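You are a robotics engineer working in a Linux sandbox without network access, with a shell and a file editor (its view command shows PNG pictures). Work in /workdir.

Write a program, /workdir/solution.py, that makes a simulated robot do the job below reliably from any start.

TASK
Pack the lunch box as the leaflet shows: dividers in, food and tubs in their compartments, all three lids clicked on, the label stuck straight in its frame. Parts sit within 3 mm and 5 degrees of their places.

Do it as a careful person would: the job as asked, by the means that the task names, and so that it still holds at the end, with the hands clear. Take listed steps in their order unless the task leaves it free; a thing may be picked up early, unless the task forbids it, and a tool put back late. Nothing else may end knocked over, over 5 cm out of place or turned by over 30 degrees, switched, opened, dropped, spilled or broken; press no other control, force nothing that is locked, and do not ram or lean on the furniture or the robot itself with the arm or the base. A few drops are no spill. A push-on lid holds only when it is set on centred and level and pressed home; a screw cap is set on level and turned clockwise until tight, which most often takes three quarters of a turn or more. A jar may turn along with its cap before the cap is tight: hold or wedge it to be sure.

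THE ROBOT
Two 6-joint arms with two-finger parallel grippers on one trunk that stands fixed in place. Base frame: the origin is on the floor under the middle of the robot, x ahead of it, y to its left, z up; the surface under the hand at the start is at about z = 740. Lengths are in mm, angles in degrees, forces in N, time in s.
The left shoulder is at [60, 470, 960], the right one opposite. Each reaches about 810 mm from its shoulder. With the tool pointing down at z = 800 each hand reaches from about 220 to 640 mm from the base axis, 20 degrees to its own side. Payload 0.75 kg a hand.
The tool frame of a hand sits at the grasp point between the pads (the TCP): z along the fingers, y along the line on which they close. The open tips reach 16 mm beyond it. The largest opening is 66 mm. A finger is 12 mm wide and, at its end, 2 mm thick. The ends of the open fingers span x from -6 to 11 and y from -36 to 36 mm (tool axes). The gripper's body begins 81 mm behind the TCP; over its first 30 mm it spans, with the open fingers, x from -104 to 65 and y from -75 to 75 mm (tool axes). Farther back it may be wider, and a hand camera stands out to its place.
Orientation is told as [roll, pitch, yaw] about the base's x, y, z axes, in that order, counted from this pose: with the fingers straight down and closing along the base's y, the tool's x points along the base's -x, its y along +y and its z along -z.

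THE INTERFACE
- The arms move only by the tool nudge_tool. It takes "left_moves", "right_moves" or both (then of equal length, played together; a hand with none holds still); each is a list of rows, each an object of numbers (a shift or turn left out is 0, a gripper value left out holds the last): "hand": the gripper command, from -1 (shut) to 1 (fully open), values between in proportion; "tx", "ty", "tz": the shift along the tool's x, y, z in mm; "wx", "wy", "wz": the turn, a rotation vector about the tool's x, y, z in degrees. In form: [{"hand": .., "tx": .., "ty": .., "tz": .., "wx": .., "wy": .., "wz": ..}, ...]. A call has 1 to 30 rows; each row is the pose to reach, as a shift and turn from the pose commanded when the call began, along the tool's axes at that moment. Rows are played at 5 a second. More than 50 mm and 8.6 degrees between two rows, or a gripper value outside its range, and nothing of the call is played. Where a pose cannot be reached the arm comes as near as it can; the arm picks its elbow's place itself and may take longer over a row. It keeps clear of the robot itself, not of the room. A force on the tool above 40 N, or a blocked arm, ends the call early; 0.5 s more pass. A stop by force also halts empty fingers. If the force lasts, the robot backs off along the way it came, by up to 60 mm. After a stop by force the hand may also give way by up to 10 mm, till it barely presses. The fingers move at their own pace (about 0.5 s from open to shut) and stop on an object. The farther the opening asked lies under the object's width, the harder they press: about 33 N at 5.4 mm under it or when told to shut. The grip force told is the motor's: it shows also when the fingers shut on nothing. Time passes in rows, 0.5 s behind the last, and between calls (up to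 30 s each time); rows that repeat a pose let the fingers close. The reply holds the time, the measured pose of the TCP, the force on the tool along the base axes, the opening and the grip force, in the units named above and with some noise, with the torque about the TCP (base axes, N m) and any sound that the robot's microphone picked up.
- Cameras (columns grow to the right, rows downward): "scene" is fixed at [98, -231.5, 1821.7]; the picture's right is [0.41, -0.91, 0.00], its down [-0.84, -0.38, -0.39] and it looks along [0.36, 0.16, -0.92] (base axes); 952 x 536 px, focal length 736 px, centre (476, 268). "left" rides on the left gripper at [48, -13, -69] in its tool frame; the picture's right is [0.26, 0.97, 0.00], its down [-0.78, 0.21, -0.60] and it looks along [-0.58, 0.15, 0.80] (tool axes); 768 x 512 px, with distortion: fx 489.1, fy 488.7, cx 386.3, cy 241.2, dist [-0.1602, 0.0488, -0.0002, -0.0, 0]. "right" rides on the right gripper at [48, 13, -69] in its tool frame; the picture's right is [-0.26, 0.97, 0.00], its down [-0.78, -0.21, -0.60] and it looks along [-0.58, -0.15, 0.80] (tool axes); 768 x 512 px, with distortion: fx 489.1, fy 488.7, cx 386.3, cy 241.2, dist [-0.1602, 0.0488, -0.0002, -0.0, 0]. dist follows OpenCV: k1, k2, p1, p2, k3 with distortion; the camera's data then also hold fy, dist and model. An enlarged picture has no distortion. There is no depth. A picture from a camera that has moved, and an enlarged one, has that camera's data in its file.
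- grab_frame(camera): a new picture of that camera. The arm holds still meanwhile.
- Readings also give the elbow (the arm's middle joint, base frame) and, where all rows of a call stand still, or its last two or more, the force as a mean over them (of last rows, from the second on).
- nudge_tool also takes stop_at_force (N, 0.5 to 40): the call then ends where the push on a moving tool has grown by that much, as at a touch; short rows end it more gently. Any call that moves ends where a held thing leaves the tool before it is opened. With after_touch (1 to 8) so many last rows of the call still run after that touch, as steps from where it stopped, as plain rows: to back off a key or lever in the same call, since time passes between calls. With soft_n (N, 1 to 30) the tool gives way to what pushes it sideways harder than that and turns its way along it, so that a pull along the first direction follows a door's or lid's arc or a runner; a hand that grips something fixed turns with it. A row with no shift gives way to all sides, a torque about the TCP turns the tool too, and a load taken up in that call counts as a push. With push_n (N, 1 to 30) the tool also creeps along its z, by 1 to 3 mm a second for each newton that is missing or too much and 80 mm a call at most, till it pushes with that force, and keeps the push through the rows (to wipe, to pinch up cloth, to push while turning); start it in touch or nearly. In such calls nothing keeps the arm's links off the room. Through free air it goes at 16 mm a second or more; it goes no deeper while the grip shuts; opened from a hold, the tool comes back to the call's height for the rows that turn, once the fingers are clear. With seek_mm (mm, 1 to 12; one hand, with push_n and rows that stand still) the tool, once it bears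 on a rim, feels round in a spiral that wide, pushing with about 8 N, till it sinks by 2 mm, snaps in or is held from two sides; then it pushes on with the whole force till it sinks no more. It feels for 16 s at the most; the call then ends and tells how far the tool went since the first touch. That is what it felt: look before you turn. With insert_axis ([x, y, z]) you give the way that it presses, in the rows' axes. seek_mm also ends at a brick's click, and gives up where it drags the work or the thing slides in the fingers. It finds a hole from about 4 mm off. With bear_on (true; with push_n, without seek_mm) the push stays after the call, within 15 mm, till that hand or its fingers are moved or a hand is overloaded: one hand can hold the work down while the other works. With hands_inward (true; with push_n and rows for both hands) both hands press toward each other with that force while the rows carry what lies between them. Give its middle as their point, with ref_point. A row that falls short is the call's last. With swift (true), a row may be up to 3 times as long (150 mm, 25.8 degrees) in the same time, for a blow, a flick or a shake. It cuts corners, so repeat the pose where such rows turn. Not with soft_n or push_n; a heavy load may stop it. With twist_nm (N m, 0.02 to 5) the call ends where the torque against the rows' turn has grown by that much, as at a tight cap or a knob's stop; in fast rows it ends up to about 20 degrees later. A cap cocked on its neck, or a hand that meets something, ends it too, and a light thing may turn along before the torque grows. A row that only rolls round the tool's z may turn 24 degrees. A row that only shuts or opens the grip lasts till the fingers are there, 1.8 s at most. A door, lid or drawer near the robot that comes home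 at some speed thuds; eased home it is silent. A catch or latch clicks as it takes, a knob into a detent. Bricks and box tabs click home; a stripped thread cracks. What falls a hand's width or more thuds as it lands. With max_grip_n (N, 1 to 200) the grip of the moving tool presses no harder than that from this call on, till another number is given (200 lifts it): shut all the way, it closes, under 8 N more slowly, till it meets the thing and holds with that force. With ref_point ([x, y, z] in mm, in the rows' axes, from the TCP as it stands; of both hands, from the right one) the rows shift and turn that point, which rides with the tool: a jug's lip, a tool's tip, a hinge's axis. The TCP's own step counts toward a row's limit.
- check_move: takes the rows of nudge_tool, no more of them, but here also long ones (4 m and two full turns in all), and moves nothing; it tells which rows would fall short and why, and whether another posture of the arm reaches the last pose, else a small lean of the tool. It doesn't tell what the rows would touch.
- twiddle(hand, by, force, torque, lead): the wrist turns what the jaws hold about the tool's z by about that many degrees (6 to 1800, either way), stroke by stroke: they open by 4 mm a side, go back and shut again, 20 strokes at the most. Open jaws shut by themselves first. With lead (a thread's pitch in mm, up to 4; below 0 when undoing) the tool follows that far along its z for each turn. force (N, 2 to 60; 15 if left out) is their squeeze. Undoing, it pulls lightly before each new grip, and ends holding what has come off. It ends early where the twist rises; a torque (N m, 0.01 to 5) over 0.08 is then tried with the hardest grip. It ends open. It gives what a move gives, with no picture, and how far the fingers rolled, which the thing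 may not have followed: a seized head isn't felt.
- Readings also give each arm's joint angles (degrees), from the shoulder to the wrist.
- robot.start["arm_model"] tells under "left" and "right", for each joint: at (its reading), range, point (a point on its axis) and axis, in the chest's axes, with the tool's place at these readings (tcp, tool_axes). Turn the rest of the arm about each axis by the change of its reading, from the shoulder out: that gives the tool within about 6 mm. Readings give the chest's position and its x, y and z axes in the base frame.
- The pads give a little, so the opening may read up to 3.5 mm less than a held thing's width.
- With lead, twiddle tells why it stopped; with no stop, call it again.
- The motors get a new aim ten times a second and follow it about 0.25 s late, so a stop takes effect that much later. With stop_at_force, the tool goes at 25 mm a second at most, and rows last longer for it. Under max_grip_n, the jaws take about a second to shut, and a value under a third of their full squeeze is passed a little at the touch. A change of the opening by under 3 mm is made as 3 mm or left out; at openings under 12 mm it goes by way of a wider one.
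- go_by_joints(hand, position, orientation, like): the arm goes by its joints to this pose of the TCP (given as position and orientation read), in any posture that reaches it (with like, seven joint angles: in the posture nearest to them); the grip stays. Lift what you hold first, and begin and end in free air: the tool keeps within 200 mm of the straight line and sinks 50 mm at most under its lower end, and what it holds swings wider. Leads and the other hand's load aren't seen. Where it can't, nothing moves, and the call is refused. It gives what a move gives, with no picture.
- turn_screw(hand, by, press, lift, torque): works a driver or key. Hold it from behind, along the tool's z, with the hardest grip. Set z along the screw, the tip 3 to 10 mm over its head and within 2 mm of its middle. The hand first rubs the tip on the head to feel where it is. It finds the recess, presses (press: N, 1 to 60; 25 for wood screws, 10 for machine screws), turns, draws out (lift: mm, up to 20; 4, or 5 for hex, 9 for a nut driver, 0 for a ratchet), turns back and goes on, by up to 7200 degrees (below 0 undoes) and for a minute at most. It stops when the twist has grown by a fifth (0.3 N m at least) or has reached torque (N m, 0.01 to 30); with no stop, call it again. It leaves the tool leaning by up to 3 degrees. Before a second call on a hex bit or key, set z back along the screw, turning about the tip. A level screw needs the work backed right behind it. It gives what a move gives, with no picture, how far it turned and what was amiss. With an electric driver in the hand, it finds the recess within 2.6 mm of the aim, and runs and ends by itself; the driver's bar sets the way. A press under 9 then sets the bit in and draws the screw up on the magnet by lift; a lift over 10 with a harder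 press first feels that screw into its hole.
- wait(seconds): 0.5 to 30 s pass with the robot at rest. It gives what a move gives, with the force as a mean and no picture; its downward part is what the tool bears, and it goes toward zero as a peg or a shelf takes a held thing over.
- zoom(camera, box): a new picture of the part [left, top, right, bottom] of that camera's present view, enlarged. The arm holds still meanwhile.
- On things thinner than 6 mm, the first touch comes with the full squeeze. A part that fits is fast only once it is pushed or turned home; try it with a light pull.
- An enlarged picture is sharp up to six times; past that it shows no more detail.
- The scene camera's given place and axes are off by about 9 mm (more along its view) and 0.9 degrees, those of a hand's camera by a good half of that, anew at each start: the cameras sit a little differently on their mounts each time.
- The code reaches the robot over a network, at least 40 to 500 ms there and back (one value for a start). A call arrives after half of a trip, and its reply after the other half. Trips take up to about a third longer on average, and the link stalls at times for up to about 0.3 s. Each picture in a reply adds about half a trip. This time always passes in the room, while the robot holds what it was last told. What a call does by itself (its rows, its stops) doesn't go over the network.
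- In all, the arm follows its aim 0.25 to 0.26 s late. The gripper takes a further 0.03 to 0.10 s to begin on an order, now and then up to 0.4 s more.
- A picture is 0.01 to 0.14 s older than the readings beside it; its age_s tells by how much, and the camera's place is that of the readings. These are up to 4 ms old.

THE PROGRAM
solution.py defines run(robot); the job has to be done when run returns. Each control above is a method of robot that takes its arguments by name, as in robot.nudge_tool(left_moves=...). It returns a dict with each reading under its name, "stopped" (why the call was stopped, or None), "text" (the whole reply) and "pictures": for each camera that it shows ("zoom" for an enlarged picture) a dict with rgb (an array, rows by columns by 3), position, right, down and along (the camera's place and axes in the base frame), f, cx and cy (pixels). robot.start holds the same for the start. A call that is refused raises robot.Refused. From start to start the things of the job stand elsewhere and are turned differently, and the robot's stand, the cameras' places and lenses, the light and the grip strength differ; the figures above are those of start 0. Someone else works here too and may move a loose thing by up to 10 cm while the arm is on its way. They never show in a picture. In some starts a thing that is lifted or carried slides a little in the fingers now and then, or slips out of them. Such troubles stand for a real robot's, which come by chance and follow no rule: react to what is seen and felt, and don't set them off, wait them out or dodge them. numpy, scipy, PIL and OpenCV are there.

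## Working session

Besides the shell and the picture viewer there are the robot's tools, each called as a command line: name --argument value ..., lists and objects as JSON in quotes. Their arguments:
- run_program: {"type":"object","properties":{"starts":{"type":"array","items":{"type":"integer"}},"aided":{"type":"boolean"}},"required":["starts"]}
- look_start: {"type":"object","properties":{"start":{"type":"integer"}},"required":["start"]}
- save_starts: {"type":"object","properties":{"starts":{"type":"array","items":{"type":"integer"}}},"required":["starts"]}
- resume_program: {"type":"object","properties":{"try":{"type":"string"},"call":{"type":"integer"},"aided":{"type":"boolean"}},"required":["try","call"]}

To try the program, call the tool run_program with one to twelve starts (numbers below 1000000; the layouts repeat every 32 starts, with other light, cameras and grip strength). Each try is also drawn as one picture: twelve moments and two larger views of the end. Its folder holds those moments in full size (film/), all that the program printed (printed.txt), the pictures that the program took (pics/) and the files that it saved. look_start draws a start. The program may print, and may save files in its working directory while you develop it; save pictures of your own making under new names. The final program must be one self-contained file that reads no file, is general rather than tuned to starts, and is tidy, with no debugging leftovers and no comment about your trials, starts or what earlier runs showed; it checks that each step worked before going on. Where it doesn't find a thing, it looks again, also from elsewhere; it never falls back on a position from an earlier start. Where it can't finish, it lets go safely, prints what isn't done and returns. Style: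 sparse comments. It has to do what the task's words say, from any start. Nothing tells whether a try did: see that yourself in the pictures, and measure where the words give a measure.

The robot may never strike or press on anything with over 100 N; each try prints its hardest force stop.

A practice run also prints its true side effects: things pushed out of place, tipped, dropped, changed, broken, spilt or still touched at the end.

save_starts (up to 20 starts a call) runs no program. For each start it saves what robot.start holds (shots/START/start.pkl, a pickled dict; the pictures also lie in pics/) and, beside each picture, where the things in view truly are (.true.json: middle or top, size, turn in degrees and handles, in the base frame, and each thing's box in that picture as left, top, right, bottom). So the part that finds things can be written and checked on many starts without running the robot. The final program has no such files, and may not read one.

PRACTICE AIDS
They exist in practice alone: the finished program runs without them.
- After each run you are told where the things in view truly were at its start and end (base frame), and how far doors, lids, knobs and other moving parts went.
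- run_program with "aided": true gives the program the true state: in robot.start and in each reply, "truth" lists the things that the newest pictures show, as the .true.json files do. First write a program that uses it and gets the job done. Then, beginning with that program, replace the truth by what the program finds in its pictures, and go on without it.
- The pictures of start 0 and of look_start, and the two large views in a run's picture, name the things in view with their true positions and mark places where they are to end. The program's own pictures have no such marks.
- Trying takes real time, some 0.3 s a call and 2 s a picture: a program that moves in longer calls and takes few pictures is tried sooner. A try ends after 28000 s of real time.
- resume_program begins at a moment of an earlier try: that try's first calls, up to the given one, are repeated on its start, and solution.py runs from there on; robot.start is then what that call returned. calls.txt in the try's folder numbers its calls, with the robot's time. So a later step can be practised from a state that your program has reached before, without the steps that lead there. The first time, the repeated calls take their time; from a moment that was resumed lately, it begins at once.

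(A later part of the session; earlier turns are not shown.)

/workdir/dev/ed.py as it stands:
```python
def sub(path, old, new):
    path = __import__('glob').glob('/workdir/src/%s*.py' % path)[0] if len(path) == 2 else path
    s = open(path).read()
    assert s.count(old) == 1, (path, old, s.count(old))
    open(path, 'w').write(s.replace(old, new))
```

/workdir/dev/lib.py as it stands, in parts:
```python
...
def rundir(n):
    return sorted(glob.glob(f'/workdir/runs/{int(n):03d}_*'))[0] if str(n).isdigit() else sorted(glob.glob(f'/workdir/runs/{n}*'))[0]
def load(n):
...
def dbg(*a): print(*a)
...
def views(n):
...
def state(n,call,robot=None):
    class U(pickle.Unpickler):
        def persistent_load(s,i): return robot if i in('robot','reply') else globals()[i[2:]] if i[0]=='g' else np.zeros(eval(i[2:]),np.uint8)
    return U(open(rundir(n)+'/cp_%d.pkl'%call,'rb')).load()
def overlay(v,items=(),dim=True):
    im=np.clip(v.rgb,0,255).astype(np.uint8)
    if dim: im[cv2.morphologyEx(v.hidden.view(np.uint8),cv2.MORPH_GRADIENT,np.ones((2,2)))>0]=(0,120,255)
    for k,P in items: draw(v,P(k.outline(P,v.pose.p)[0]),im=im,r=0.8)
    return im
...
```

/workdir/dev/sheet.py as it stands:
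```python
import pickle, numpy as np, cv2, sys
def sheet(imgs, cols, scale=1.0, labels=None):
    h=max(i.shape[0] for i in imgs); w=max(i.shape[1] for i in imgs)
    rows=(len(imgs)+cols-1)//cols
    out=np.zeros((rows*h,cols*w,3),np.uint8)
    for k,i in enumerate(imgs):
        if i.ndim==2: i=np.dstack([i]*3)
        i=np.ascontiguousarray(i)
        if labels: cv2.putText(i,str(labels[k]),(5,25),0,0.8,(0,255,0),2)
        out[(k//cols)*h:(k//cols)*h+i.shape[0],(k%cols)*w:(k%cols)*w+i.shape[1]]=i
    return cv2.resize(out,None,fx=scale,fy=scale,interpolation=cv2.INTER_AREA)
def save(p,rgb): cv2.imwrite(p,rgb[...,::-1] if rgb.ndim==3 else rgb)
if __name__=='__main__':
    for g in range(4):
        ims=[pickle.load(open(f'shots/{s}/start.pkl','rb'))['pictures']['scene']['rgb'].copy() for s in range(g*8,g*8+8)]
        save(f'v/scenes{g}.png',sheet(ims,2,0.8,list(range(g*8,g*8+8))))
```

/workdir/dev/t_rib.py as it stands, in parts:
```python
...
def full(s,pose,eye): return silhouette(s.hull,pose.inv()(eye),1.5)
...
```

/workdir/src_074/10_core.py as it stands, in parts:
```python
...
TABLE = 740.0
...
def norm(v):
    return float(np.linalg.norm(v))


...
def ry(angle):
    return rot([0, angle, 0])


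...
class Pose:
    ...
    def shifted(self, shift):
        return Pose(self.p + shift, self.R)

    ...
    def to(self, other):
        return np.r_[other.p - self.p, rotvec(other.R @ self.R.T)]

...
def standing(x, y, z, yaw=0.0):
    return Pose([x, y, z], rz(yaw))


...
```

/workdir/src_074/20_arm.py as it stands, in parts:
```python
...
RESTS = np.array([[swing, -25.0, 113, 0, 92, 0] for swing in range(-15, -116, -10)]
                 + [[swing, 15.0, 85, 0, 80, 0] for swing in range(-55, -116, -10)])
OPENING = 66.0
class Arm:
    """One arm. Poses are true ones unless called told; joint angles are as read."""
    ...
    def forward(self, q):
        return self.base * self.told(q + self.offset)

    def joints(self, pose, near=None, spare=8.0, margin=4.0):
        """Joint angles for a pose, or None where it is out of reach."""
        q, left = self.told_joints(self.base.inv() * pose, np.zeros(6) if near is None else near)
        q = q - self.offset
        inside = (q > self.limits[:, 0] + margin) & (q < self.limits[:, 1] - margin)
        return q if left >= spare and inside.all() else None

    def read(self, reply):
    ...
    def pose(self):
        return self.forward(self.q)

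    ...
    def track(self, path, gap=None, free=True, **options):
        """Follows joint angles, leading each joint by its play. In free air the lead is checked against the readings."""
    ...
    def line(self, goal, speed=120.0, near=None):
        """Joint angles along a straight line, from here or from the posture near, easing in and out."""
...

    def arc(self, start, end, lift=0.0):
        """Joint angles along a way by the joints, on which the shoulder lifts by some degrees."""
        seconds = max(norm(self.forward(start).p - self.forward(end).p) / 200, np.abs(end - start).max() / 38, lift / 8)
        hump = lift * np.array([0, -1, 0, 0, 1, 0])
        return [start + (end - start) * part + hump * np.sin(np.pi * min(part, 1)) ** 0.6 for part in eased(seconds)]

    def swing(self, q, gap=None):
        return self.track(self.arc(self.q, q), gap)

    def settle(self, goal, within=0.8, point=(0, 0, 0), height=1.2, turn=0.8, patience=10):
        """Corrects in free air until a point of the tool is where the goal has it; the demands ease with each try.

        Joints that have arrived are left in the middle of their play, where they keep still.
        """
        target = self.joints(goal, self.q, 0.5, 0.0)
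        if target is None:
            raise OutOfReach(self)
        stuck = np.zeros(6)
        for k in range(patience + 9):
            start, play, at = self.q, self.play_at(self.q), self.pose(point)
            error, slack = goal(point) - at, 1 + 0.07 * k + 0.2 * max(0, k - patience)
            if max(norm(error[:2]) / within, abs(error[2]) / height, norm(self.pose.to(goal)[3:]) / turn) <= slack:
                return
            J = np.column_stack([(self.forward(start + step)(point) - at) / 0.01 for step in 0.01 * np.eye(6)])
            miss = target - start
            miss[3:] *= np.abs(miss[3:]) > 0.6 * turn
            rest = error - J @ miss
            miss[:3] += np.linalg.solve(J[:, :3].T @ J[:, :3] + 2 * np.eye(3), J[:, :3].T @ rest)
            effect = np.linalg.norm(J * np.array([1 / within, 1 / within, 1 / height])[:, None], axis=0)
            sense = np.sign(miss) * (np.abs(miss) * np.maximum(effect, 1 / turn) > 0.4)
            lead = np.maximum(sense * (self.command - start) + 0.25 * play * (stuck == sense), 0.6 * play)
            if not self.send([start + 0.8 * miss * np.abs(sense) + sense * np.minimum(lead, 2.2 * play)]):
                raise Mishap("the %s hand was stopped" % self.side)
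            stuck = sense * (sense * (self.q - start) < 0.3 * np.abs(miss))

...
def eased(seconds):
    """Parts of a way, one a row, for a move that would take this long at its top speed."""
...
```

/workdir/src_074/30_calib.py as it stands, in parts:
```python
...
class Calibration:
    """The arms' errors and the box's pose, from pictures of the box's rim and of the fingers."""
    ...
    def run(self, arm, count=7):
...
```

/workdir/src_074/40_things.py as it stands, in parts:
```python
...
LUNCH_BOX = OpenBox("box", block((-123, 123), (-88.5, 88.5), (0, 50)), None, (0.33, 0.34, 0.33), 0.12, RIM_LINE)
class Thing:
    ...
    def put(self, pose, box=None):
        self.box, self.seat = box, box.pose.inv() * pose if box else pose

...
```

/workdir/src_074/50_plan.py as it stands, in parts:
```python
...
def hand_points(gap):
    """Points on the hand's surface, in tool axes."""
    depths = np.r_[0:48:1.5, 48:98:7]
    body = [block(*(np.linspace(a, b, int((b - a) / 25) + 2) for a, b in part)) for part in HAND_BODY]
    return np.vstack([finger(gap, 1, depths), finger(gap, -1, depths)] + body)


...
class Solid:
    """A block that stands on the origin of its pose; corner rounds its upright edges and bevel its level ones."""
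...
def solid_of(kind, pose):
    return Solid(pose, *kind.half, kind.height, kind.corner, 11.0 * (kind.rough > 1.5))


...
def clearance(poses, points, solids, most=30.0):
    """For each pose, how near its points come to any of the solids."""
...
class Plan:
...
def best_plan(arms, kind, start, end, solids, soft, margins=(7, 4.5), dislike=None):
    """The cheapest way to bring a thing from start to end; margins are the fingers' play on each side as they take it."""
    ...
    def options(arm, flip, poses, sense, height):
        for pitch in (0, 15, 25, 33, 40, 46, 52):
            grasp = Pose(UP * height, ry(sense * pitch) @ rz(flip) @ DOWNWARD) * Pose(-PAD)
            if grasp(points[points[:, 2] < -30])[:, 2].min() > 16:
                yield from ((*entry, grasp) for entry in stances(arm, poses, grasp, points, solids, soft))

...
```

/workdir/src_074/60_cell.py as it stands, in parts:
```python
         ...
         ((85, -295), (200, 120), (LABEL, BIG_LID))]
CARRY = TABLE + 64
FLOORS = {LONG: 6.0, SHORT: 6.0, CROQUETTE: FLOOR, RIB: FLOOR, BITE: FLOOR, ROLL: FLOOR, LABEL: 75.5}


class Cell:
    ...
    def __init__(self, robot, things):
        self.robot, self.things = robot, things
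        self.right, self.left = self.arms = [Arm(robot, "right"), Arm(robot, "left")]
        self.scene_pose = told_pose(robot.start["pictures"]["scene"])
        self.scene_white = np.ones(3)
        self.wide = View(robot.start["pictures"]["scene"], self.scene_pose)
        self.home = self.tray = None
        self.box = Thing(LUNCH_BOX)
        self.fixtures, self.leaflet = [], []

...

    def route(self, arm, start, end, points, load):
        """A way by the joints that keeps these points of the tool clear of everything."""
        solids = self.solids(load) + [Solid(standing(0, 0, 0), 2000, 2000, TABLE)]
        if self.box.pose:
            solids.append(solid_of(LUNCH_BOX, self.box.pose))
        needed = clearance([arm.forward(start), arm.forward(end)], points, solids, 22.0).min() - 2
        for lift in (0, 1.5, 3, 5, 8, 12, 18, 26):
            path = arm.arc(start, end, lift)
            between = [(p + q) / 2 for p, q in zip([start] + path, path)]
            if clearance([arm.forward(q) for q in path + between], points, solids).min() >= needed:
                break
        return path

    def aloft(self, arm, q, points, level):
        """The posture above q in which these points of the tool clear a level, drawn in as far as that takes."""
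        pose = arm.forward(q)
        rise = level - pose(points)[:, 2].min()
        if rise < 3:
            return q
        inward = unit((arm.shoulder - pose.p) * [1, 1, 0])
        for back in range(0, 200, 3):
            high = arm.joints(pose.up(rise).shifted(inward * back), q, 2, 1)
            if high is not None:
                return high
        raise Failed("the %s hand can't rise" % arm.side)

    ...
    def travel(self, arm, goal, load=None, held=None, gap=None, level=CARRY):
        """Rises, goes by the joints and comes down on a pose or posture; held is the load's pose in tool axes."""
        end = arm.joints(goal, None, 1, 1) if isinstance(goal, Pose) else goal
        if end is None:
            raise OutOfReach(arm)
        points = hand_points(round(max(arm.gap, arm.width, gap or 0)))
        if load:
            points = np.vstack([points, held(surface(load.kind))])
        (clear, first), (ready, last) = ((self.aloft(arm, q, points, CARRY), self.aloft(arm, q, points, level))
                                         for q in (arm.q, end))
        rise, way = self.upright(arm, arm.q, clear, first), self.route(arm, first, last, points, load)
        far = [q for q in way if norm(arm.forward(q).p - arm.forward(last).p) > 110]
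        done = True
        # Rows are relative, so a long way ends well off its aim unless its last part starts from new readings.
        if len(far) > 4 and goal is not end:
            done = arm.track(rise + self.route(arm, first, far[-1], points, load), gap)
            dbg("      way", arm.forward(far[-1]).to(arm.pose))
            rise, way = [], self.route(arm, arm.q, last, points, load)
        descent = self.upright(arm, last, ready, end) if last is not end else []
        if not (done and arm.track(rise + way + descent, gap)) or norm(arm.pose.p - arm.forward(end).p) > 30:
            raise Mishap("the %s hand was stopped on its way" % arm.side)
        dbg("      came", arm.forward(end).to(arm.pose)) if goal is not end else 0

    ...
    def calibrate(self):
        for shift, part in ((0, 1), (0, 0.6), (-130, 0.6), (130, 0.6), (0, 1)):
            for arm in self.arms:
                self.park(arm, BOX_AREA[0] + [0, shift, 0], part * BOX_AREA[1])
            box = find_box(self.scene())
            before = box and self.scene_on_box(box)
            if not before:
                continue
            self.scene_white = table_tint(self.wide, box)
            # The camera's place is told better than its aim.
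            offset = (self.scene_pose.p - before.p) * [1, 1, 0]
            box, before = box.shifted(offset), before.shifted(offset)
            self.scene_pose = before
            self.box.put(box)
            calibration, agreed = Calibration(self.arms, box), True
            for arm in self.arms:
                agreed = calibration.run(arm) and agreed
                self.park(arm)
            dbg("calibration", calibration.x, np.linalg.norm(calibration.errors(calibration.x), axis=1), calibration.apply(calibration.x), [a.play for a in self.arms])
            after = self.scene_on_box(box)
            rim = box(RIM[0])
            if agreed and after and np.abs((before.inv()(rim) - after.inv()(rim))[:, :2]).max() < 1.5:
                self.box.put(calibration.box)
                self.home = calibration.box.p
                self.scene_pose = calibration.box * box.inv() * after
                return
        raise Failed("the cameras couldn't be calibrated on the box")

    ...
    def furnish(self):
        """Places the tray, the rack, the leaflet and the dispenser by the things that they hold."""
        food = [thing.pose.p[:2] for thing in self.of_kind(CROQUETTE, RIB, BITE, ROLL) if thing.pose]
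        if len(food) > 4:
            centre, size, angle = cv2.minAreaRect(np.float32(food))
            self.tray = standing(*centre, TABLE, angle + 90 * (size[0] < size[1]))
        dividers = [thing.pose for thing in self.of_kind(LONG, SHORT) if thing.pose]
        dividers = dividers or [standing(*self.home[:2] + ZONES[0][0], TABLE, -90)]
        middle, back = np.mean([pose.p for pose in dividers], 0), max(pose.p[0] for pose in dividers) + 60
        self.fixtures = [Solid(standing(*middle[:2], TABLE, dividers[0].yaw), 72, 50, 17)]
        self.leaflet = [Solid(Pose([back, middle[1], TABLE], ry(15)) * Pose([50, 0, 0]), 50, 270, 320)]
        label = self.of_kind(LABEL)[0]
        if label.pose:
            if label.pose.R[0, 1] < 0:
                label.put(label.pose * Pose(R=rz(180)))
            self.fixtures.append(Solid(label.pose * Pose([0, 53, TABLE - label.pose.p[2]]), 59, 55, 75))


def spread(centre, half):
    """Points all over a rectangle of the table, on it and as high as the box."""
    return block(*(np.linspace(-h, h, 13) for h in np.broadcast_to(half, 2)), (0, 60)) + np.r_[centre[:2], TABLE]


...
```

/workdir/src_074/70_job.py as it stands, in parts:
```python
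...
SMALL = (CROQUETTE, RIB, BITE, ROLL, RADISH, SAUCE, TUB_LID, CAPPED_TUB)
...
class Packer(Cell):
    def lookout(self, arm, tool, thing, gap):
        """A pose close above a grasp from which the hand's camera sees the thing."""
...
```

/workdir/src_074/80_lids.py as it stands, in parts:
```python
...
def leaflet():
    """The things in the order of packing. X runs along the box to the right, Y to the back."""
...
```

View /workdir/v/a.png

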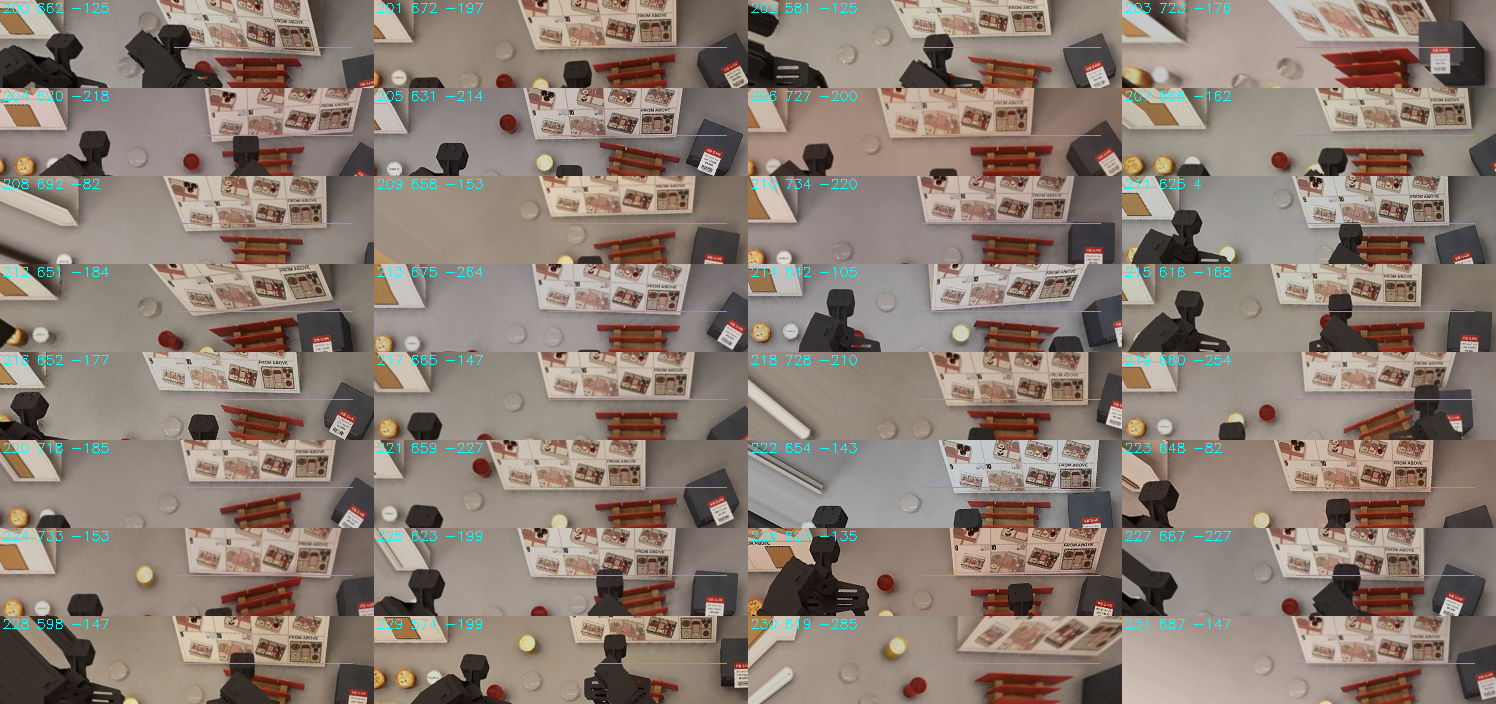

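```bash
cd /workdir && sed -n 135,251p src/30_calib.py; grep -n "\.arc(\|\.swing(\|\.route(" src/*.py dev/x_*.py
```

```text
    def errors(self, x):
        self.apply(x)
        errors = []
        for (arm, _), (q, seen, axes, weight) in self.sightings.items():
            error = seen.to(self.box.inv() * arm.forward(q) * arm.mount)
            errors.append(weight @ np.r_[axes @ error[:3], axes @ error[3:]])
        return np.array(errors + [weight @ seen.to(arm.mount) for arm, (seen, weight) in self.mounts.items()])

    def update(self):
        self.x = solve(lambda x: self.errors(x).ravel(), self.x, 2 * self.ARM_SIGMA + [20, 20, 2], scale=3.0)[0]
        self.apply(self.x)

    def see_fingers(self, arm, pictures):
        """The fingers are what is large and stays dark in all pictures. Returns whether they are made out."""
        view, outline = View(pictures[0], arm.told_mount), finger_outline()
        level = np.max([picture["rgb"].max(2) for picture in pictures], 0).astype(np.float32)
        cut, sigma = 0.55 * np.percentile(level, 80), [6, 6, 6, 0.7, 0.7, 0.7]
        _, labels, sizes, _ = cv2.connectedComponentsWithStats(np.uint8(cv2.blur(level, (3, 3)) < cut))
        distance, fits = signed_distance((labels > 0) & (sizes[labels, cv2.CC_STAT_AREA] > 5000)), []
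        for shift in itertools.product((0, -12, 12), repeat=3):
            x = np.r_[shift, 0, 0, 0]
            for scale in (10.0, 3.0):
                x = solve(lambda y: view.sample(distance, view.project(outline[0], arm.told_mount.nudged(y)), 0) / scale,
                          x, sigma, scale=1.0, rounds=8)[0]
            view.pose = arm.told_mount.nudged(x)
            fits.append(fit_camera(view, -np.minimum(level, 1.25 * cut), outline, 4, (5, 3, 2), sigma))
            if fits[-1][2] > 0.9 * outline.shape[1]:
                break
        pose, info, hits, _ = max(fits, key=lambda fit: fit[2])
        self.mounts[arm] = (pose, softened(info, 0.1, 0.07))
        return hits > 0.7 * outline.shape[1]

    def see_box(self, arm, key, q, picture, reach, turn):
        view = View(picture, arm.forward(q) * arm.mount)
        view.hidden = dark_mask(view)
        seen = sight_rim(view, self.box, reach, turn)
        self.sightings.pop((arm, key), None)
        if seen:
            self.tints[arm, key] = table_tint(View(picture, seen[0]), self.box)
            self.sightings[arm, key] = (q, self.box.inv() * seen[0], self.box.R, softened(4 * seen[1], 0.25, 0.08))

    def fit(self, arm, shots):
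        """Returns how many of the pictures agree with the result."""
        if not self.see_fingers(arm, [picture for _, picture in shots]):
            return 0
        self.update()
        for reach, turn in ((108, 7.5), (40, 3.0), (0, 0)):
            for key, (q, picture) in enumerate(shots):
                self.see_box(arm, key, q, picture, reach, turn)
            self.update()
        tints = sorted((tint for key, tint in self.tints.items() if key[0] is arm), key=lambda tint: tint[0] / tint[2])
        arm.white = tints[len(tints) // 3] if tints else arm.white
        errors = np.linalg.norm(self.errors(self.x), axis=1)
        return sum(key[0] is arm and error < 12 for key, error in zip(self.sightings, errors))

    def stations(self, arm, count):
        """Postures that show the box and between them tell most about the arm."""
        def camera(q, x):
            offset, base, mount = self.parts(arm, x)
            return base * arm.told(q + offset) * mount

        options, target = [], self.box.p + UP * 40
        outward = bearing(target - arm.shoulder)
        for turn, pitch, roll, distance in itertools.product((-120, -80, -40, 0, 40, 80, 120), (-35, -15, 5, 25),
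                                                             (-22, 0, 22), (230, 300, 380, 450)):
            R = rz(outward + turn) @ ry(pitch) @ rx(roll) @ DOWNWARD
            sight = R @ arm.told_mount.R @ unit([0, -0.2, 1])
            tool = Pose(target - distance * sight - R @ arm.told_mount.p, R)
            q = arm.joints(tool, None, 20, 12)
            if q is None or q[4] < 25 or tool.p[2] < TABLE + 150 or tool.p[0] > self.box.p[0] + 90:
                continue
            if sight[2] > -0.56 or norm(tool.p[:2] - arm.shoulder[:2]) < 200:
                continue
            eye = camera(q, np.zeros(17))
            J = np.column_stack([eye.to(camera(q, step)) / 0.01 for step in 0.01 * np.eye(17)])
            options.append((q, J * np.repeat([1, 4], 3)[:, None] * 230 / distance))
        info, chosen = np.diag(1 / np.square(self.ARM_SIGMA)), []
        for _ in range(min(count, len(options))):
            best = max(range(len(options)), key=lambda k: np.linalg.slogdet(info + options[k][1].T @ options[k][1])[1])
            q, J = options.pop(best)
            info += J.T @ J
            chosen.append(q)
        return sorted(chosen, key=lambda q: q[5])

    def run(self, arm, count=7):
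        shots = []
        for q in self.stations(arm, count):
            arm.swing(q, gap=OPENING)
            if not shots:
                arm.feel_play()
            arm.relax()
            picture = arm.picture()
            shots.append((arm.q, picture))
        return self.fit(arm, shots) >= count - 2


def find_box(view):
    """The box in a wide view: an evenly bright rectangle of its size with darker ground all round."""
    step = 3.0
    top, seen, grid = view.flat(view.grey, (430, -100), (330, 480), TABLE + BOX[2], step)
    top = np.log(top + 5)
    ground = np.median(top[seen & (top > np.percentile(top[seen], 45))])
    rough = np.abs(top - cv2.medianBlur(top, 5))
    top = np.clip(top - ground, -0.1, 0.45)
    offsets = np.stack(np.meshgrid(*[np.arange(-76, 77) * step] * 2, 0, indexing="ij"), -1)[:, :, 0]
    best, sight = (-np.inf, None), view.pose.p - BOX_AREA[0]
    for yaw in range(-135, 45, 3):
        # Seen from the side, the box's foot lies nearer than its rim.
        beyond = np.array([(np.abs((offsets - depth * sight / sight[2]) @ rz(yaw))[..., :2] - BOX[:2]).max(-1)
                           for depth in np.linspace(0, BOX[2], 6)])
        inner, band, outer = (np.float32(m / m.sum()) for m in
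                              (beyond.max(0) < -20, np.abs(beyond[0] + 4.5) < 4.5, np.abs(beyond.min(0) - 11.5) < 8.5))
        score = cv2.filter2D(top, -1, (inner + band) / 2 - outer) - 12 * cv2.filter2D(rough, -1, inner)
        if score.max() > best[0]:
            best = (score.max(), standing(*grid.reshape(-1, 3)[score.argmax(), :2], TABLE, yaw))
    return best[1] if best[0] > 0.05 else None
src/20_arm.py:188:        return self.track(self.arc(self.q, q), gap)
src/30_calib.py:223:            arm.swing(q, gap=OPENING)
src/60_cell.py:47:            path = arm.arc(start, end, lift)
src/60_cell.py:83:        rise, way = self.upright(arm, arm.q, clear, first), self.route(arm, first, last, points, load)
src/60_cell.py:88:            done = arm.track(rise + self.route(arm, first, far[-1], points, load), gap)
src/60_cell.py:90:            rise, way = [], self.route(arm, arm.q, last, points, load)
dev/x_servo.py:5:    a.swing(a.joints(Pose([400, -260, 900], DOWNWARD))); a.relax(); a.read(robot.wait(seconds=20))
dev/x_survey.py:16:        if np.abs(q - arm.q).max() > 25: arm.swing(c.raised(arm, max(arm.pose.p[2], 930))); arm.swing(arm.joints(pose.up(40)) if arm.joints(pose.up(40)) is not None else q, gap=66)
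dev/x_survey.py:17:        arm.swing(q); n = robot.n; ok = arm.settle(pose); print(tag, ok, robot.n - n, pose.to(arm.pose)); arm.relax()
dev/x_survey.py:45:    L.swing(L.joints(aim(L, [300, -60, 960], 330, -65, -48)))
dev/x_survey.py:46:    R.swing(R.joints(Pose([300, -60, 900], DOWNWARD)))
dev/x_survey.py:48:        R.swing(R.joints(Pose([300, -60, 900], rz(yaw) @ DOWNWARD))); R.relax()
```

```bash
cd /workdir && python3 - <<'EOF'
exec(open('dev/ed.py').read())
s=open('src/20_arm.py').read()
a=s.index('    def arc(self'); b=s.index('    def settle(self')
s=s[:a]+'''    def arc(self, start, end, tuck, lift):
        """Joint angles along a way by the joints. Midway the arm is drawn in by a share and lifted by some degrees."""
        def postures(parts):
            q, bow = start + np.outer(parts, end - start), np.sin(np.pi * parts).clip(0)[:, None]
            change = tuck * bow * (RESTS[0] - q)[:, 1:3] - bow ** 0.6 * [lift, 0]
            return np.clip(q + change @ [[0, 1, 0, 0, -1, 0], [0, 0, 1, 0, -1, 0]], *self.limits.T)

        parts = (1 - np.cos(np.linspace(0, np.pi, 21))) / 2
        marks = postures(parts)
        shifts = np.linalg.norm(np.diff([self.forward(q).p for q in marks], axis=0), axis=1)
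        times = np.cumsum([0, *np.maximum(shifts / 220, np.abs(np.diff(marks, axis=0)).max(1) / 38)])
        return list(postures(np.interp(eased(max(times[-1], lift / 8)) * times[-1], times, parts)))

'''+s[b:]
open('src/20_arm.py','w').write(s)

s=open('src/60_cell.py').read()
a=s.index('    def route(self'); b=s.index('    def aloft(self')
s=s[:a]+'''    def route(self, arm, start, end, points, load=None):
        """A way by the joints that keeps these points of the tool off the back of the table and above the things."""
        def margin(path, points, solids):
            poses = [arm.forward(q) for p, r in zip([start] + path, path) for q in (p, (p + r) / 2)] + [arm.forward(end)]
            room = clearance(poses, points, solids, BERTH)
            gone = np.cumsum([0, *np.linalg.norm(np.diff([pose.p for pose in poses], axis=0), axis=1)])
            # The farther it is from either end, the farther the hand may stray.
            needed = np.min([room[k] + 0.15 * (np.abs(gone - gone[k]) - 40).clip(0) for k in (0, -1)], 0)
            return (room + 2 - needed.clip(max=BERTH)).min()

        solids = self.solids(load) + [Solid(standing(0, 0, 0), 2000, 2000, TABLE)]
        if self.box.pose:
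            solids.append(solid_of(LUNCH_BOX, self.box.pose))
        tuck = least((0, 0.06, 0.12, 0.2, 0.3, 0.45, 0.6), lambda tuck: min(
            (margin(arm.arc(start, end, tuck, 0), points[::4], [solid]) for solid in self.leaflet + self.backdrop), default=0))
        lift = least((0, 1.5, 3, 5, 8, 12, 18, 26), lambda lift: margin(arm.arc(start, end, tuck, lift), points, solids))
        return arm.arc(start, end, tuck, lift)

'''+s[b:]
a=s.index('        far = [q for q in way'); b=s.index('        descent = ')
s=s[:a]+'''        done = True
        # Rows are relative, so a long way ends well off its aim unless it is gone in legs, each from new readings.
        for _ in range(4 * (goal is not end)):
            leg = [q for q in way if arm.apart(q, last) > 110 and arm.apart(q, first) < 500]
            if len(leg) < 5 or not done:
                break
            done = arm.track(rise + self.route(arm, first, leg[-1], points, load), gap)
            dbg("      way", arm.forward(leg[-1]).to(arm.pose))
            rise, first, way = [], arm.q, self.route(arm, arm.q, last, points, load)
'''+s[b:]
open('src/60_cell.py','w').write(s)
sub('60',"norm(arm.pose.p - arm.forward(end).p) > 30:","arm.apart(arm.q, end) > 30:")
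sub('20','''    def joints(self, pose, near=None''','''    def apart(self, first, second):
        return norm(self.forward(first).p - self.forward(second).p)

    def joints(self, pose, near=None''')
sub('60',"CARRY = TABLE + 64\n","CARRY = TABLE + 64\nBERTH = 34.0\n")
sub('60',"self.fixtures, self.leaflet = [], []","self.fixtures, self.leaflet, self.backdrop = [], [], []")
sub('60','''        self.leaflet = [Solid(Pose([back, middle[1], TABLE], ry(15)) * Pose([50, 0, 0]), 50, 270, 320)]
''','''        self.leaflet = [Solid(Pose([back, middle[1], TABLE], ry(15)) * Pose([50, 0, 0]), 50, 270, 320)]
        self.backdrop = [Solid(Pose([back - 15, 0, TABLE], ry(15)) * Pose([500, 0, 0]), 500, 2000, 900)]
''')
sub('60','''            self.box.put(box)
            calibration, agreed = Calibration(self.arms, box), True
            for arm in self.arms:
                agreed = calibration.run(arm) and agreed
''','''            self.box.put(box)
            self.home = box.p
            self.furnish()
            calibration, agreed = Calibration(self.arms, box), True
            for arm in self.arms:
                agreed = calibration.run(arm, self.route) and agreed
''')
sub('30',"def run(self, arm, count=7):","def run(self, arm, route, count=7):")
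sub('30',"arm.swing(q, gap=OPENING)","arm.track(route(arm, arm.q, q, hand_points(OPENING)), OPENING)")
sub('60','''def spread(centre, half):''','''def least(options, margin):
    """The first option that leaves a margin, or else the one that comes nearest to it."""
    margins = []
    for option in options:
        margins.append(margin(option))
        if margins[-1] >= 0:
            return option
    return options[np.argmax(margins - 0.5 * np.arange(len(options)))]


def spread(centre, half):''')
sub('60','''"""Places the tray, the rack, the leaflet and the dispenser by the things that they hold."""''','''"""Places the tray, the rack and the dispenser by the things that they hold, and the leaflet behind the rack."""''')
EOF
ls dev | tr '\n' ' '; grep -n "def state" -A14 dev/lib.py
```

```text
balks.py band.npy base0.py build.sh cal0.pkl cal0.py cal007.pkl cal1.py cal2.py calls.py ed.py ev.py ev.sh fing.py food.pkl kin0.py lagfit.py leaf.py lib.py log.sh m.py mkdata.py moved.py scene007.pkl score.py see.py servo_log.py sheet.py stiff.py stiff2.py sum.sh surv.py t_23.py t_band.py t_bias.py t_box.py t_cal.py t_cal2.py t_cal3.py t_cal4.py t_choose.py t_cmd.py t_creep.py t_crop.py t_drift.py t_ends.py t_fit.py t_guide.py t_hand.py t_hand2.py t_joint.py t_lab.py t_lab2.py t_label.py t_last.py t_lid.py t_lid2.py t_lid3.py t_lid4.py t_lids.py t_look.py t_mask.py t_piv.py t_plan.py t_prof.py t_rel.py t_relay.py t_rib.py t_room.py t_scene.py t_scene2.py t_search.py t_shape.py t_slips.py t_slips2.py t_slot.py t_spot.py t_stats.py t_trim.py t_tub.py t_tum.py t_tum2.py t_tum3.py vis0.py wrap.py x_all.py x_big.py x_big2.py x_close.py x_common.py x_div.py x_drop.py x_first.py x_hook.py x_lab.py x_lab2.py x_lab3.py x_lab_common.py x_lid.py x_lid2.py x_look.py x_over.py x_pack.py x_probe.py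 x_rel.py x_servo.py x_survey.py x_tubs.py x_tum.py x_zoom.py 71:def state(n,call,robot=None):
72-    class U(pickle.Unpickler):
73-        def persistent_load(s,i): return robot if i in('robot','reply') else globals()[i[2:]] if i[0]=='g' else np.zeros(eval(i[2:]),np.uint8)
74-    return U(open(rundir(n)+'/cp_%d.pkl'%call,'rb')).load()
75-def overlay(v,items=(),dim=True):
76-    im=np.clip(v.rgb,0,255).astype(np.uint8)
77-    if dim: im[cv2.morphologyEx(v.hidden.view(np.uint8),cv2.MORPH_GRADIENT,np.ones((2,2)))>0]=(0,120,255)
78-    for k,P in items: draw(v,P(k.outline(P,v.pose.p)[0]),im=im,r=0.8)
79-    return im
80-def edgeview(v,k,P,mm=3,crop=None,scale=1):
81-    """outline (green) and found edges (red)"""
82-    sc=v.pixels_per_mm(P.p); img=cv2.GaussianBlur(k.image(v.rgb,v.brightness),(0,0),max(0.5,0.2*k.rough*sc))
83-    o=placed(P,k.outline(P,v.pose.p)); ok,uv,nrm,vis=v.edges(img,o,max(2,round(mm*sc)),0.3/max(1,0.25*k.rough*sc))
84-    pu=v.project(o[0]); lo=np.maximum(pu.min(0)-20,0).astype(int); hi=np.minimum(pu.max(0)+20,v.size).astype(int)
85-    im=overlay(v)[lo[1]:hi[1],lo[0]:hi[0]]; scale=crop/max(im.shape[:2]) if crop else scale
```

```bash
cd /workdir && cat > dev/t_route.py <<'EOF'
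exec(open('/workdir/dev/lib.py').read())
import time
def dbg(*a): pass
Solid.bevel=0.0
paths=[]
def track(s,path,gap=None,**o):
    paths.append(list(path)); s.q=path[-1].copy(); return True
Arm.track=track
_least=least; picks=[]
def least(o,m):
    r=_least(o,m); picks.append(r); return r
T=[]
for run,call in (('075_start161',909),('075_start161',1117),('073_start115',364),('075_start160',None)):
    cps=sorted(int(f.split('_')[-1][:-4]) for f in glob.glob(rundir(run)+'/cp_*.pkl'))
    c=state(run,call or cps[3]); L=c.leaflet[0]; back=(L.pose*Pose([-50,0,-160])).p[0]
    c.backdrop=[Solid(Pose([back - 15, 0, TABLE], ry(15)) * Pose([500, 0, 0]), 500, 2000, 900)]
    im=np.full((300,520,3),255,np.uint8); px=lambda p:(int(260-p[1]/4),int(250-p[0]/4))
    cv2.line(im,px([back,L.pose.p[1]-270]),px([back,L.pose.p[1]+270]),(0,160,0),2)
    cv2.polylines(im,[np.int32([px(p) for p in c.box.pose([[123,88,0],[-123,88,0],[-123,-88,0],[123,-88,0]])])],True,(0,0,0))
    for t in [t for t in c.things if t.pose and not t.box and t.kind in SMALL][-4:]:
        t.balks=[]
        for arm in c.arms:
            plan=best_plan([arm],t.kind,t.pose,t.pose.shifted([-20,0,0]),c.solids(t),c.leaflet)
            if not plan: continue
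            for rest in (RESTS[2],RESTS[-2]):
                arm.q=rest.copy(); paths.clear(); picks.clear(); t0=time.process_time()
                c.travel(arm,c.lookout(arm,t.pose*plan.taking,t,plan.gap),gap=plan.gap)
                P=[arm.forward(q) for p in paths for q in p]; pts=hand_points(66)
                print(run[4:],t.kind.name,arm.side,rest[:2],'legs',[len(p) for p in paths],'picks',picks,'leaf %.0f box %.0f cpu %.2f'%(clearance(P,pts,c.leaflet,99.).min(),clearance(P[:-6],pts,[solid_of(LUNCH_BOX,c.box.pose)],99.).min(),time.process_time()-t0))
                cv2.polylines(im,[np.int32([px(p.p) for p in P])],False,(0,0,255) if rest[1]>0 else (255,0,0))
                paths.clear(); c.travel(arm,rest,level=CARRY+15)
                cv2.polylines(im,[np.int32([px(arm.forward(q).p) for p in paths for q in p])],False,(0,200,200))
    T.append(im)
cv2.imwrite('/workdir/v/a.png',np.vstack([np.hstack(T[:2]),np.hstack(T[2:])]))
EOF
python3 dev/t_route.py | cut -c1-170
```

```text
start161 tub lid right [-35. -25.] legs [17, 14] picks [0, 0, 0, 0, 0, 0] leaf 61 box 52 cpu 0.08
start161 tub lid right [-105.   15.] legs [17, 15, 8, 9] picks [0.45, 0, 0, 0, 0.2, 0, 0, 0, 0, 0, 0, 0, 0, 0] leaf 54 box 61 cpu 0.27
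start161 tub lid left [-35. -25.] legs [17, 8, 13] picks [0, 0, 0, 0, 0, 0, 0, 0, 0, 0] leaf 75 box 46 cpu 0.10
start161 tub lid left [-105.   15.] legs [17, 16, 8, 13] picks [0.45, 0, 0, 0, 0.2, 0, 0, 0, 0, 0, 0, 0, 0, 0] leaf 73 box 46 cpu 0.27
start161 tub lid left [-35. -25.] legs [15, 11] picks [0, 0, 0, 0, 0, 0] leaf 99 box 99 cpu 0.06
start161 tub lid left [-105.   15.] legs [17, 13, 12] picks [0.12, 0, 0, 0, 0.06, 0, 0, 0, 0, 0] leaf 99 box 99 cpu 0.14
start161 tub lid right [-35. -25.] legs [17, 9, 12] picks [0, 0, 0, 0, 0, 0, 0, 0, 0, 0] leaf 99 box 42 cpu 0.11
start161 tub lid right [-105.   15.] legs [17, 16, 12, 12] picks [0.06, 1.5, 0, 0, 0, 1.5, 0, 0, 0, 0, 0, 0, 0, 0] leaf 39 box 29 cpu 0.24
start161 tub lid left [-35. -25.] legs [18, 11] picks [0, 0, 0, 0, 0, 0] leaf 99 box 50 cpu 0.07
start161 tub lid left [-105.   15.] legs [17, 16, 14] picks [0, 0, 0, 0, 0, 0, 0, 0, 0, 0] leaf 99 box 46 cpu 0.15
start115 radish tub left [-35. -25.] legs [11, 9] picks [0, 0, 0, 0, 0, 0] leaf 99 box 99 cpu 0.05
start115 radish tub left [-105.   15.] legs [17, 8, 10] picks [0, 0, 0, 0, 0, 0, 0, 0, 0, 0] leaf 99 box 99 cpu 0.10
start115 sauce tub left [-35. -25.] legs [13, 9] picks [0, 0, 0, 0, 0, 0] leaf 99 box 99 cpu 0.06
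start115 sauce tub left [-105.   15.] legs [17, 12, 9] picks [0, 0, 0, 0, 0, 0, 0, 0, 0, 0] leaf 99 box 99 cpu 0.11
start115 tub lid left [-35. -25.] legs [16, 12] picks [0, 0, 0, 0, 0, 0] leaf 45 box 97 cpu 0.06
start115 tub lid left [-105.   15.] legs [17, 14, 11] picks [0.45, 0, 0, 0, 0.12, 0, 0, 0, 0, 0] leaf 45 box 99 cpu 0.20
start115 tub lid left [-35. -25.] legs [19, 11] picks [0, 0, 0, 0, 0, 0] leaf 9 box 99 cpu 0.07
start115 tub lid left [-105.   15.] legs [17, 15, 11] picks [0.12, 0, 0, 0, 0.06, 0, 0, 0, 0, 0] leaf 9 box 99 cpu 0.15
start160 radish tub left [-35. -25.] legs [17, 13] picks [0, 0, 0, 0, 0, 0] leaf 90 box 99 cpu 0.07
start160 radish tub left [-105.   15.] legs [17, 15, 13] picks [0.45, 0, 0, 0, 0.12, 0, 0, 0, 0, 0] leaf 90 box 99 cpu 0.21
start160 sauce tub left [-35. -25.] legs [17, 10] picks [0, 0, 0, 0, 0, 0] leaf 99 box 99 cpu 0.06
start160 sauce tub left [-105.   15.] legs [17, 16, 11] picks [0, 0, 0, 0, 0, 0, 0, 0, 0, 0] leaf 99 box 99 cpu 0.12
start160 tub lid left [-35. -25.] legs [18, 14] picks [0, 0, 0, 0, 0, 0] leaf 99 box 99 cpu 0.07
start160 tub lid left [-105.   15.] legs [17, 16, 9, 13] picks [0, 0, 0, 0, 0, 0, 0, 0, 0, 0, 0, 0, 0, 0] leaf 99 box 99 cpu 0.16
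start160 tub lid left [-35. -25.] legs [15, 11] picks [0, 0, 0, 0, 0, 0] leaf 99 box 99 cpu 0.06
start160 tub lid left [-105.   15.] legs [17, 14, 12] picks [0, 0, 0, 0, 0, 0, 0, 0, 0, 0] leaf 99 box 99 cpu 0.11
```

View /workdir/v/a.png

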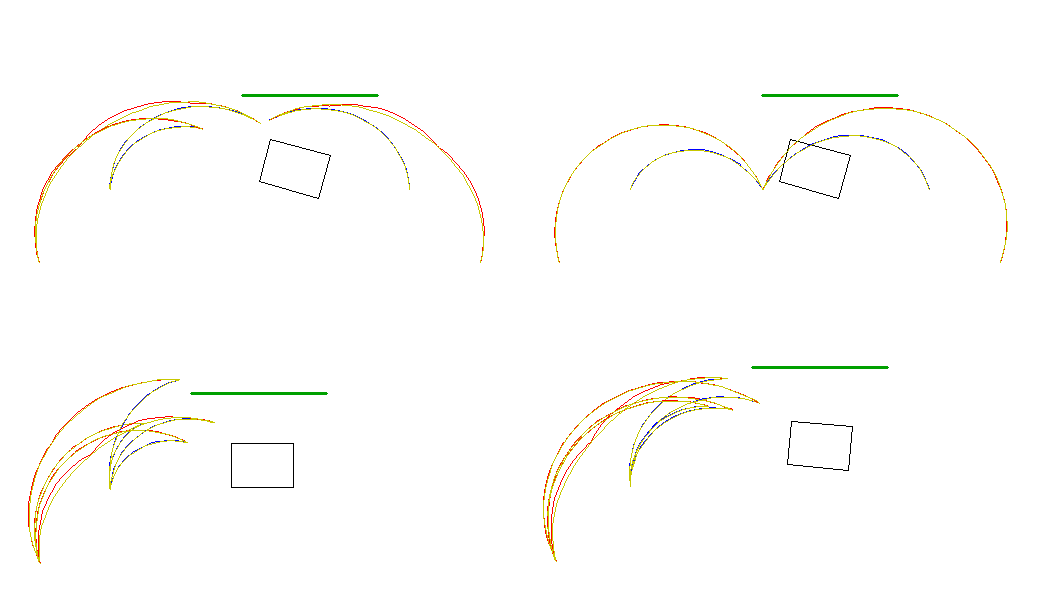

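```bash
cd /workdir && ls runs/073_start115/film | tr '\n' ' '; python3 - <<'EOF'
exec(open('/workdir/dev/lib.py').read())
L=load('073_start115'); V=views('073_start115')
ks=[k for k in V if 60<k<260]; print(ks)
for i in range(62,130):
    n,kw,r=L[i]
    if n=='nudge_tool':
        s='left' if 'left_moves' in kw else 'right'
        if len(kw[s+'_moves'])>7: print(i,s,len(kw[s+'_moves']),np.round(r[s+'_position']),np.round(r[s+'_joint angles']),np.round(r[s+'_ft_force']))
ks=[k for k in ks if 'scene' in V[k].name][:15]
save('v/a.png',sheet([overlay(V[k]) for k in ks],5,0.32,ks))
EOF
```

```text
00_0s.png 01_52s.png 02_118s.png 03_298s.png 04_463s.png 05_719s.png 06_1073s.png 07_1322s.png 08_1632s.png 09_2148s.png 10_2670s.png 11_3181s.png [62, 64, 66, 68, 70, 74, 76, 79, 82, 86, 90, 94, 98, 102, 110, 111, 116, 119, 131, 134, 138, 142, 151, 152, 156, 160, 172, 175, 179, 183, 192, 193, 194, 195, 197, 198, 201, 202, 208, 210, 213, 227, 230, 233, 237, 245, 246, 256, 259]
63 left 24 [-121.  859.  971.] [-115.   16.    0.   86.    1.   80.   -0.] [ 3. -5. -1.]
65 left 11 [ -35.  674. 1066.] [-115.  -25.    0.  114.    0.   92.    0.] [-2.  3.  3.]
67 left 16 [305. 824. 974.] [-55.  16.   0.  85.  -1.  80.   0.] [-5. -4. -2.]
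69 left 16 [-121.  864.  981.] [-115.   16.    0.   84.    1.   80.   -1.] [-2.  5. -1.]
71 left 30 [525. 778. 897.] [-38.  39.   0.  64.  14.  69.  57.] [-7. -6. -0.]
72 left 23 [629. 202. 822.] [ 18.  56.   0.  50.  25.  60. 100.] [-8.  3.  2.]
73 left 8 [567.  69. 818.] [ 31.  59.   0.  46.  28.  58. 109.] [-3.  3.  2.]
75 left 26 [ 277.  527. 1067.] [-16. -25.   0. 114.   1.  92.  -1.] [5. 1. 2.]
77 right 19 [ 387. -262. 1043.] [ 33.   9.   0.  82.  -2.  94. -44.] [-5. -4. -3.]
80 right 24 [ 280. -529. 1066.] [-16. -25.   0. 114.   1.  91.  -1.] [ 4. -0.  2.]
81 left 24 [-116.  860.  966.] [-115.   16.    0.   86.    1.   80.   -0.] [ 4. -6. -2.]
83 left 24 [ 277.  528. 1065.] [-15. -25.   0. 113.  -0.  92.   1.] [4. 2. 2.]
84 left 15 [472. 230. 950.] [ 30.  23.   0.  80.   1.  74. -14.] [-7.  3. -0.]
87 left 21 [ 279.  529. 1069.] [-16. -25.   0. 113.   1.  92.  -1.] [5. 0. 2.]
88 left 16 [463. 203. 992.] [ 33.  31.   0.  58.   1.  98. -14.] [-8.  6. -2.]
91 left 21 [ 278.  530. 1066.] [-17. -25.   0. 114.   1.  91.  -2.] [4. 0. 2.]
92 left 16 [450. 230. 955.] [ 31.  18.   0.  86.   2.  71. -15.] [-7.  3. -0.]
95 left 19 [ 276.  527. 1067.] [-16. -26.   0. 114.   1.  92.  -1.] [3. 0. 2.]
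96 left 20 [507. 254. 962.] [ 24.  26.   0.  72.   4.  78. -44.] [-8.  4. -1.]
99 left 27 [ 278.  528. 1068.] [-16. -25.   0. 113.   1.  92.  -2.] [4. 0. 3.]
100 left 19 [542. 155. 881.] [ 29.  40.   0.  66.  12.  60. -34.] [-8.  5. -0.]
109 left 21 [346.  36. 862.] [ 52.  29.   0.  90.  18.  44. -49.] [ 0. -0.  2.]
```

```bash
cd /workdir && python3 - <<'EOF'
exec(open('/workdir/dev/lib.py').read())
L=load('075_start163'); V=views('075_start163')
for i in range(733,len(L)):
    n,kw,r=L[i]
    if n=='nudge_tool':
        s='left' if 'left_moves' in kw else 'right'
        print(i,s,len(kw[s+'_moves']),np.round(r[s+'_position']),np.round(r[s+'_ft_force']),r[s+'_width'])
print([t for t in V[746].truth if 'label' in t['name']])
V2=views('075_start162'); k=list(V2)[-1]
print([t for t in V2[k].truth if 'label' in t['name']])
ims=[overlay(V[734]),overlay(V[738]),overlay(V[746]),overlay(V2[k])]
save('v/a.png',sheet([cv2.resize(i,(760,500)) for i in ims],2,1.0,[734,738,746,162]))
import re
for f in sorted(glob.glob('runs/0[5-7]*/dev.txt')):
    t=open(f).read()
    if 'DONE' in t:
        m=re.findall(r'band .*?\[\(\[[^\]]*, ([\d.]+)\], [-\d.]+, (\d+)\)',t)
        if m and (m[-1][0]!='793.0' or m[-1][1]!='0'): print(f,m[-1])
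EOF
```

```text
733 right 15 [ 345. -125.  823.] [2. 2. 3.] 0.0
735 right 1 [ 344. -126.  822.] [ 1. -0.  2.] 8.1
736 right 10 [ 331. -124.  833.] [ 3.  6. -3.] 8.1
737 right 9 [ 330. -125.  852.] [ 0. -1. -5.] 8.1
739 right 14 [ 397. -120.  829.] [-2. -2.  0.] 0.0
740 right 4 [ 399. -120.  817.] [0. 1. 2.] 0.0
741 right 1 [ 399. -122.  817.] [1. 1. 1.] 0.0
742 right 30 [ 371. -142.  810.] [-0.  2.  5.] 0.0
743 right 24 [ 346. -140.  811.] [-0. -1. -4.] 0.0
744 right 5 [ 349. -138.  834.] [-1.  0. -4.] 0.0
745 right 19 [ 278. -530. 1065.] [ 5. -0.  3.] 0.0
[{'name': 'lunch box label', 'centre': [374.0, -133.0, 794.0], 'size': [50.0, 70.0, 0.0], 'yaw': -99.0, 'tilt': 2, 'foot_top_z': [793.0, 794.0]}]
[{'name': 'lunch box label', 'centre': [350.0, -176.0, 793.0], 'size': [50.0, 70.0, 0.0], 'yaw': -85.0, 'tilt': 0, 'foot_top_z': [793.0, 794.0]}]
runs/055_start80/dev.txt ('794.0', '3')
runs/075_start163/dev.txt ('794.0', '2')
```

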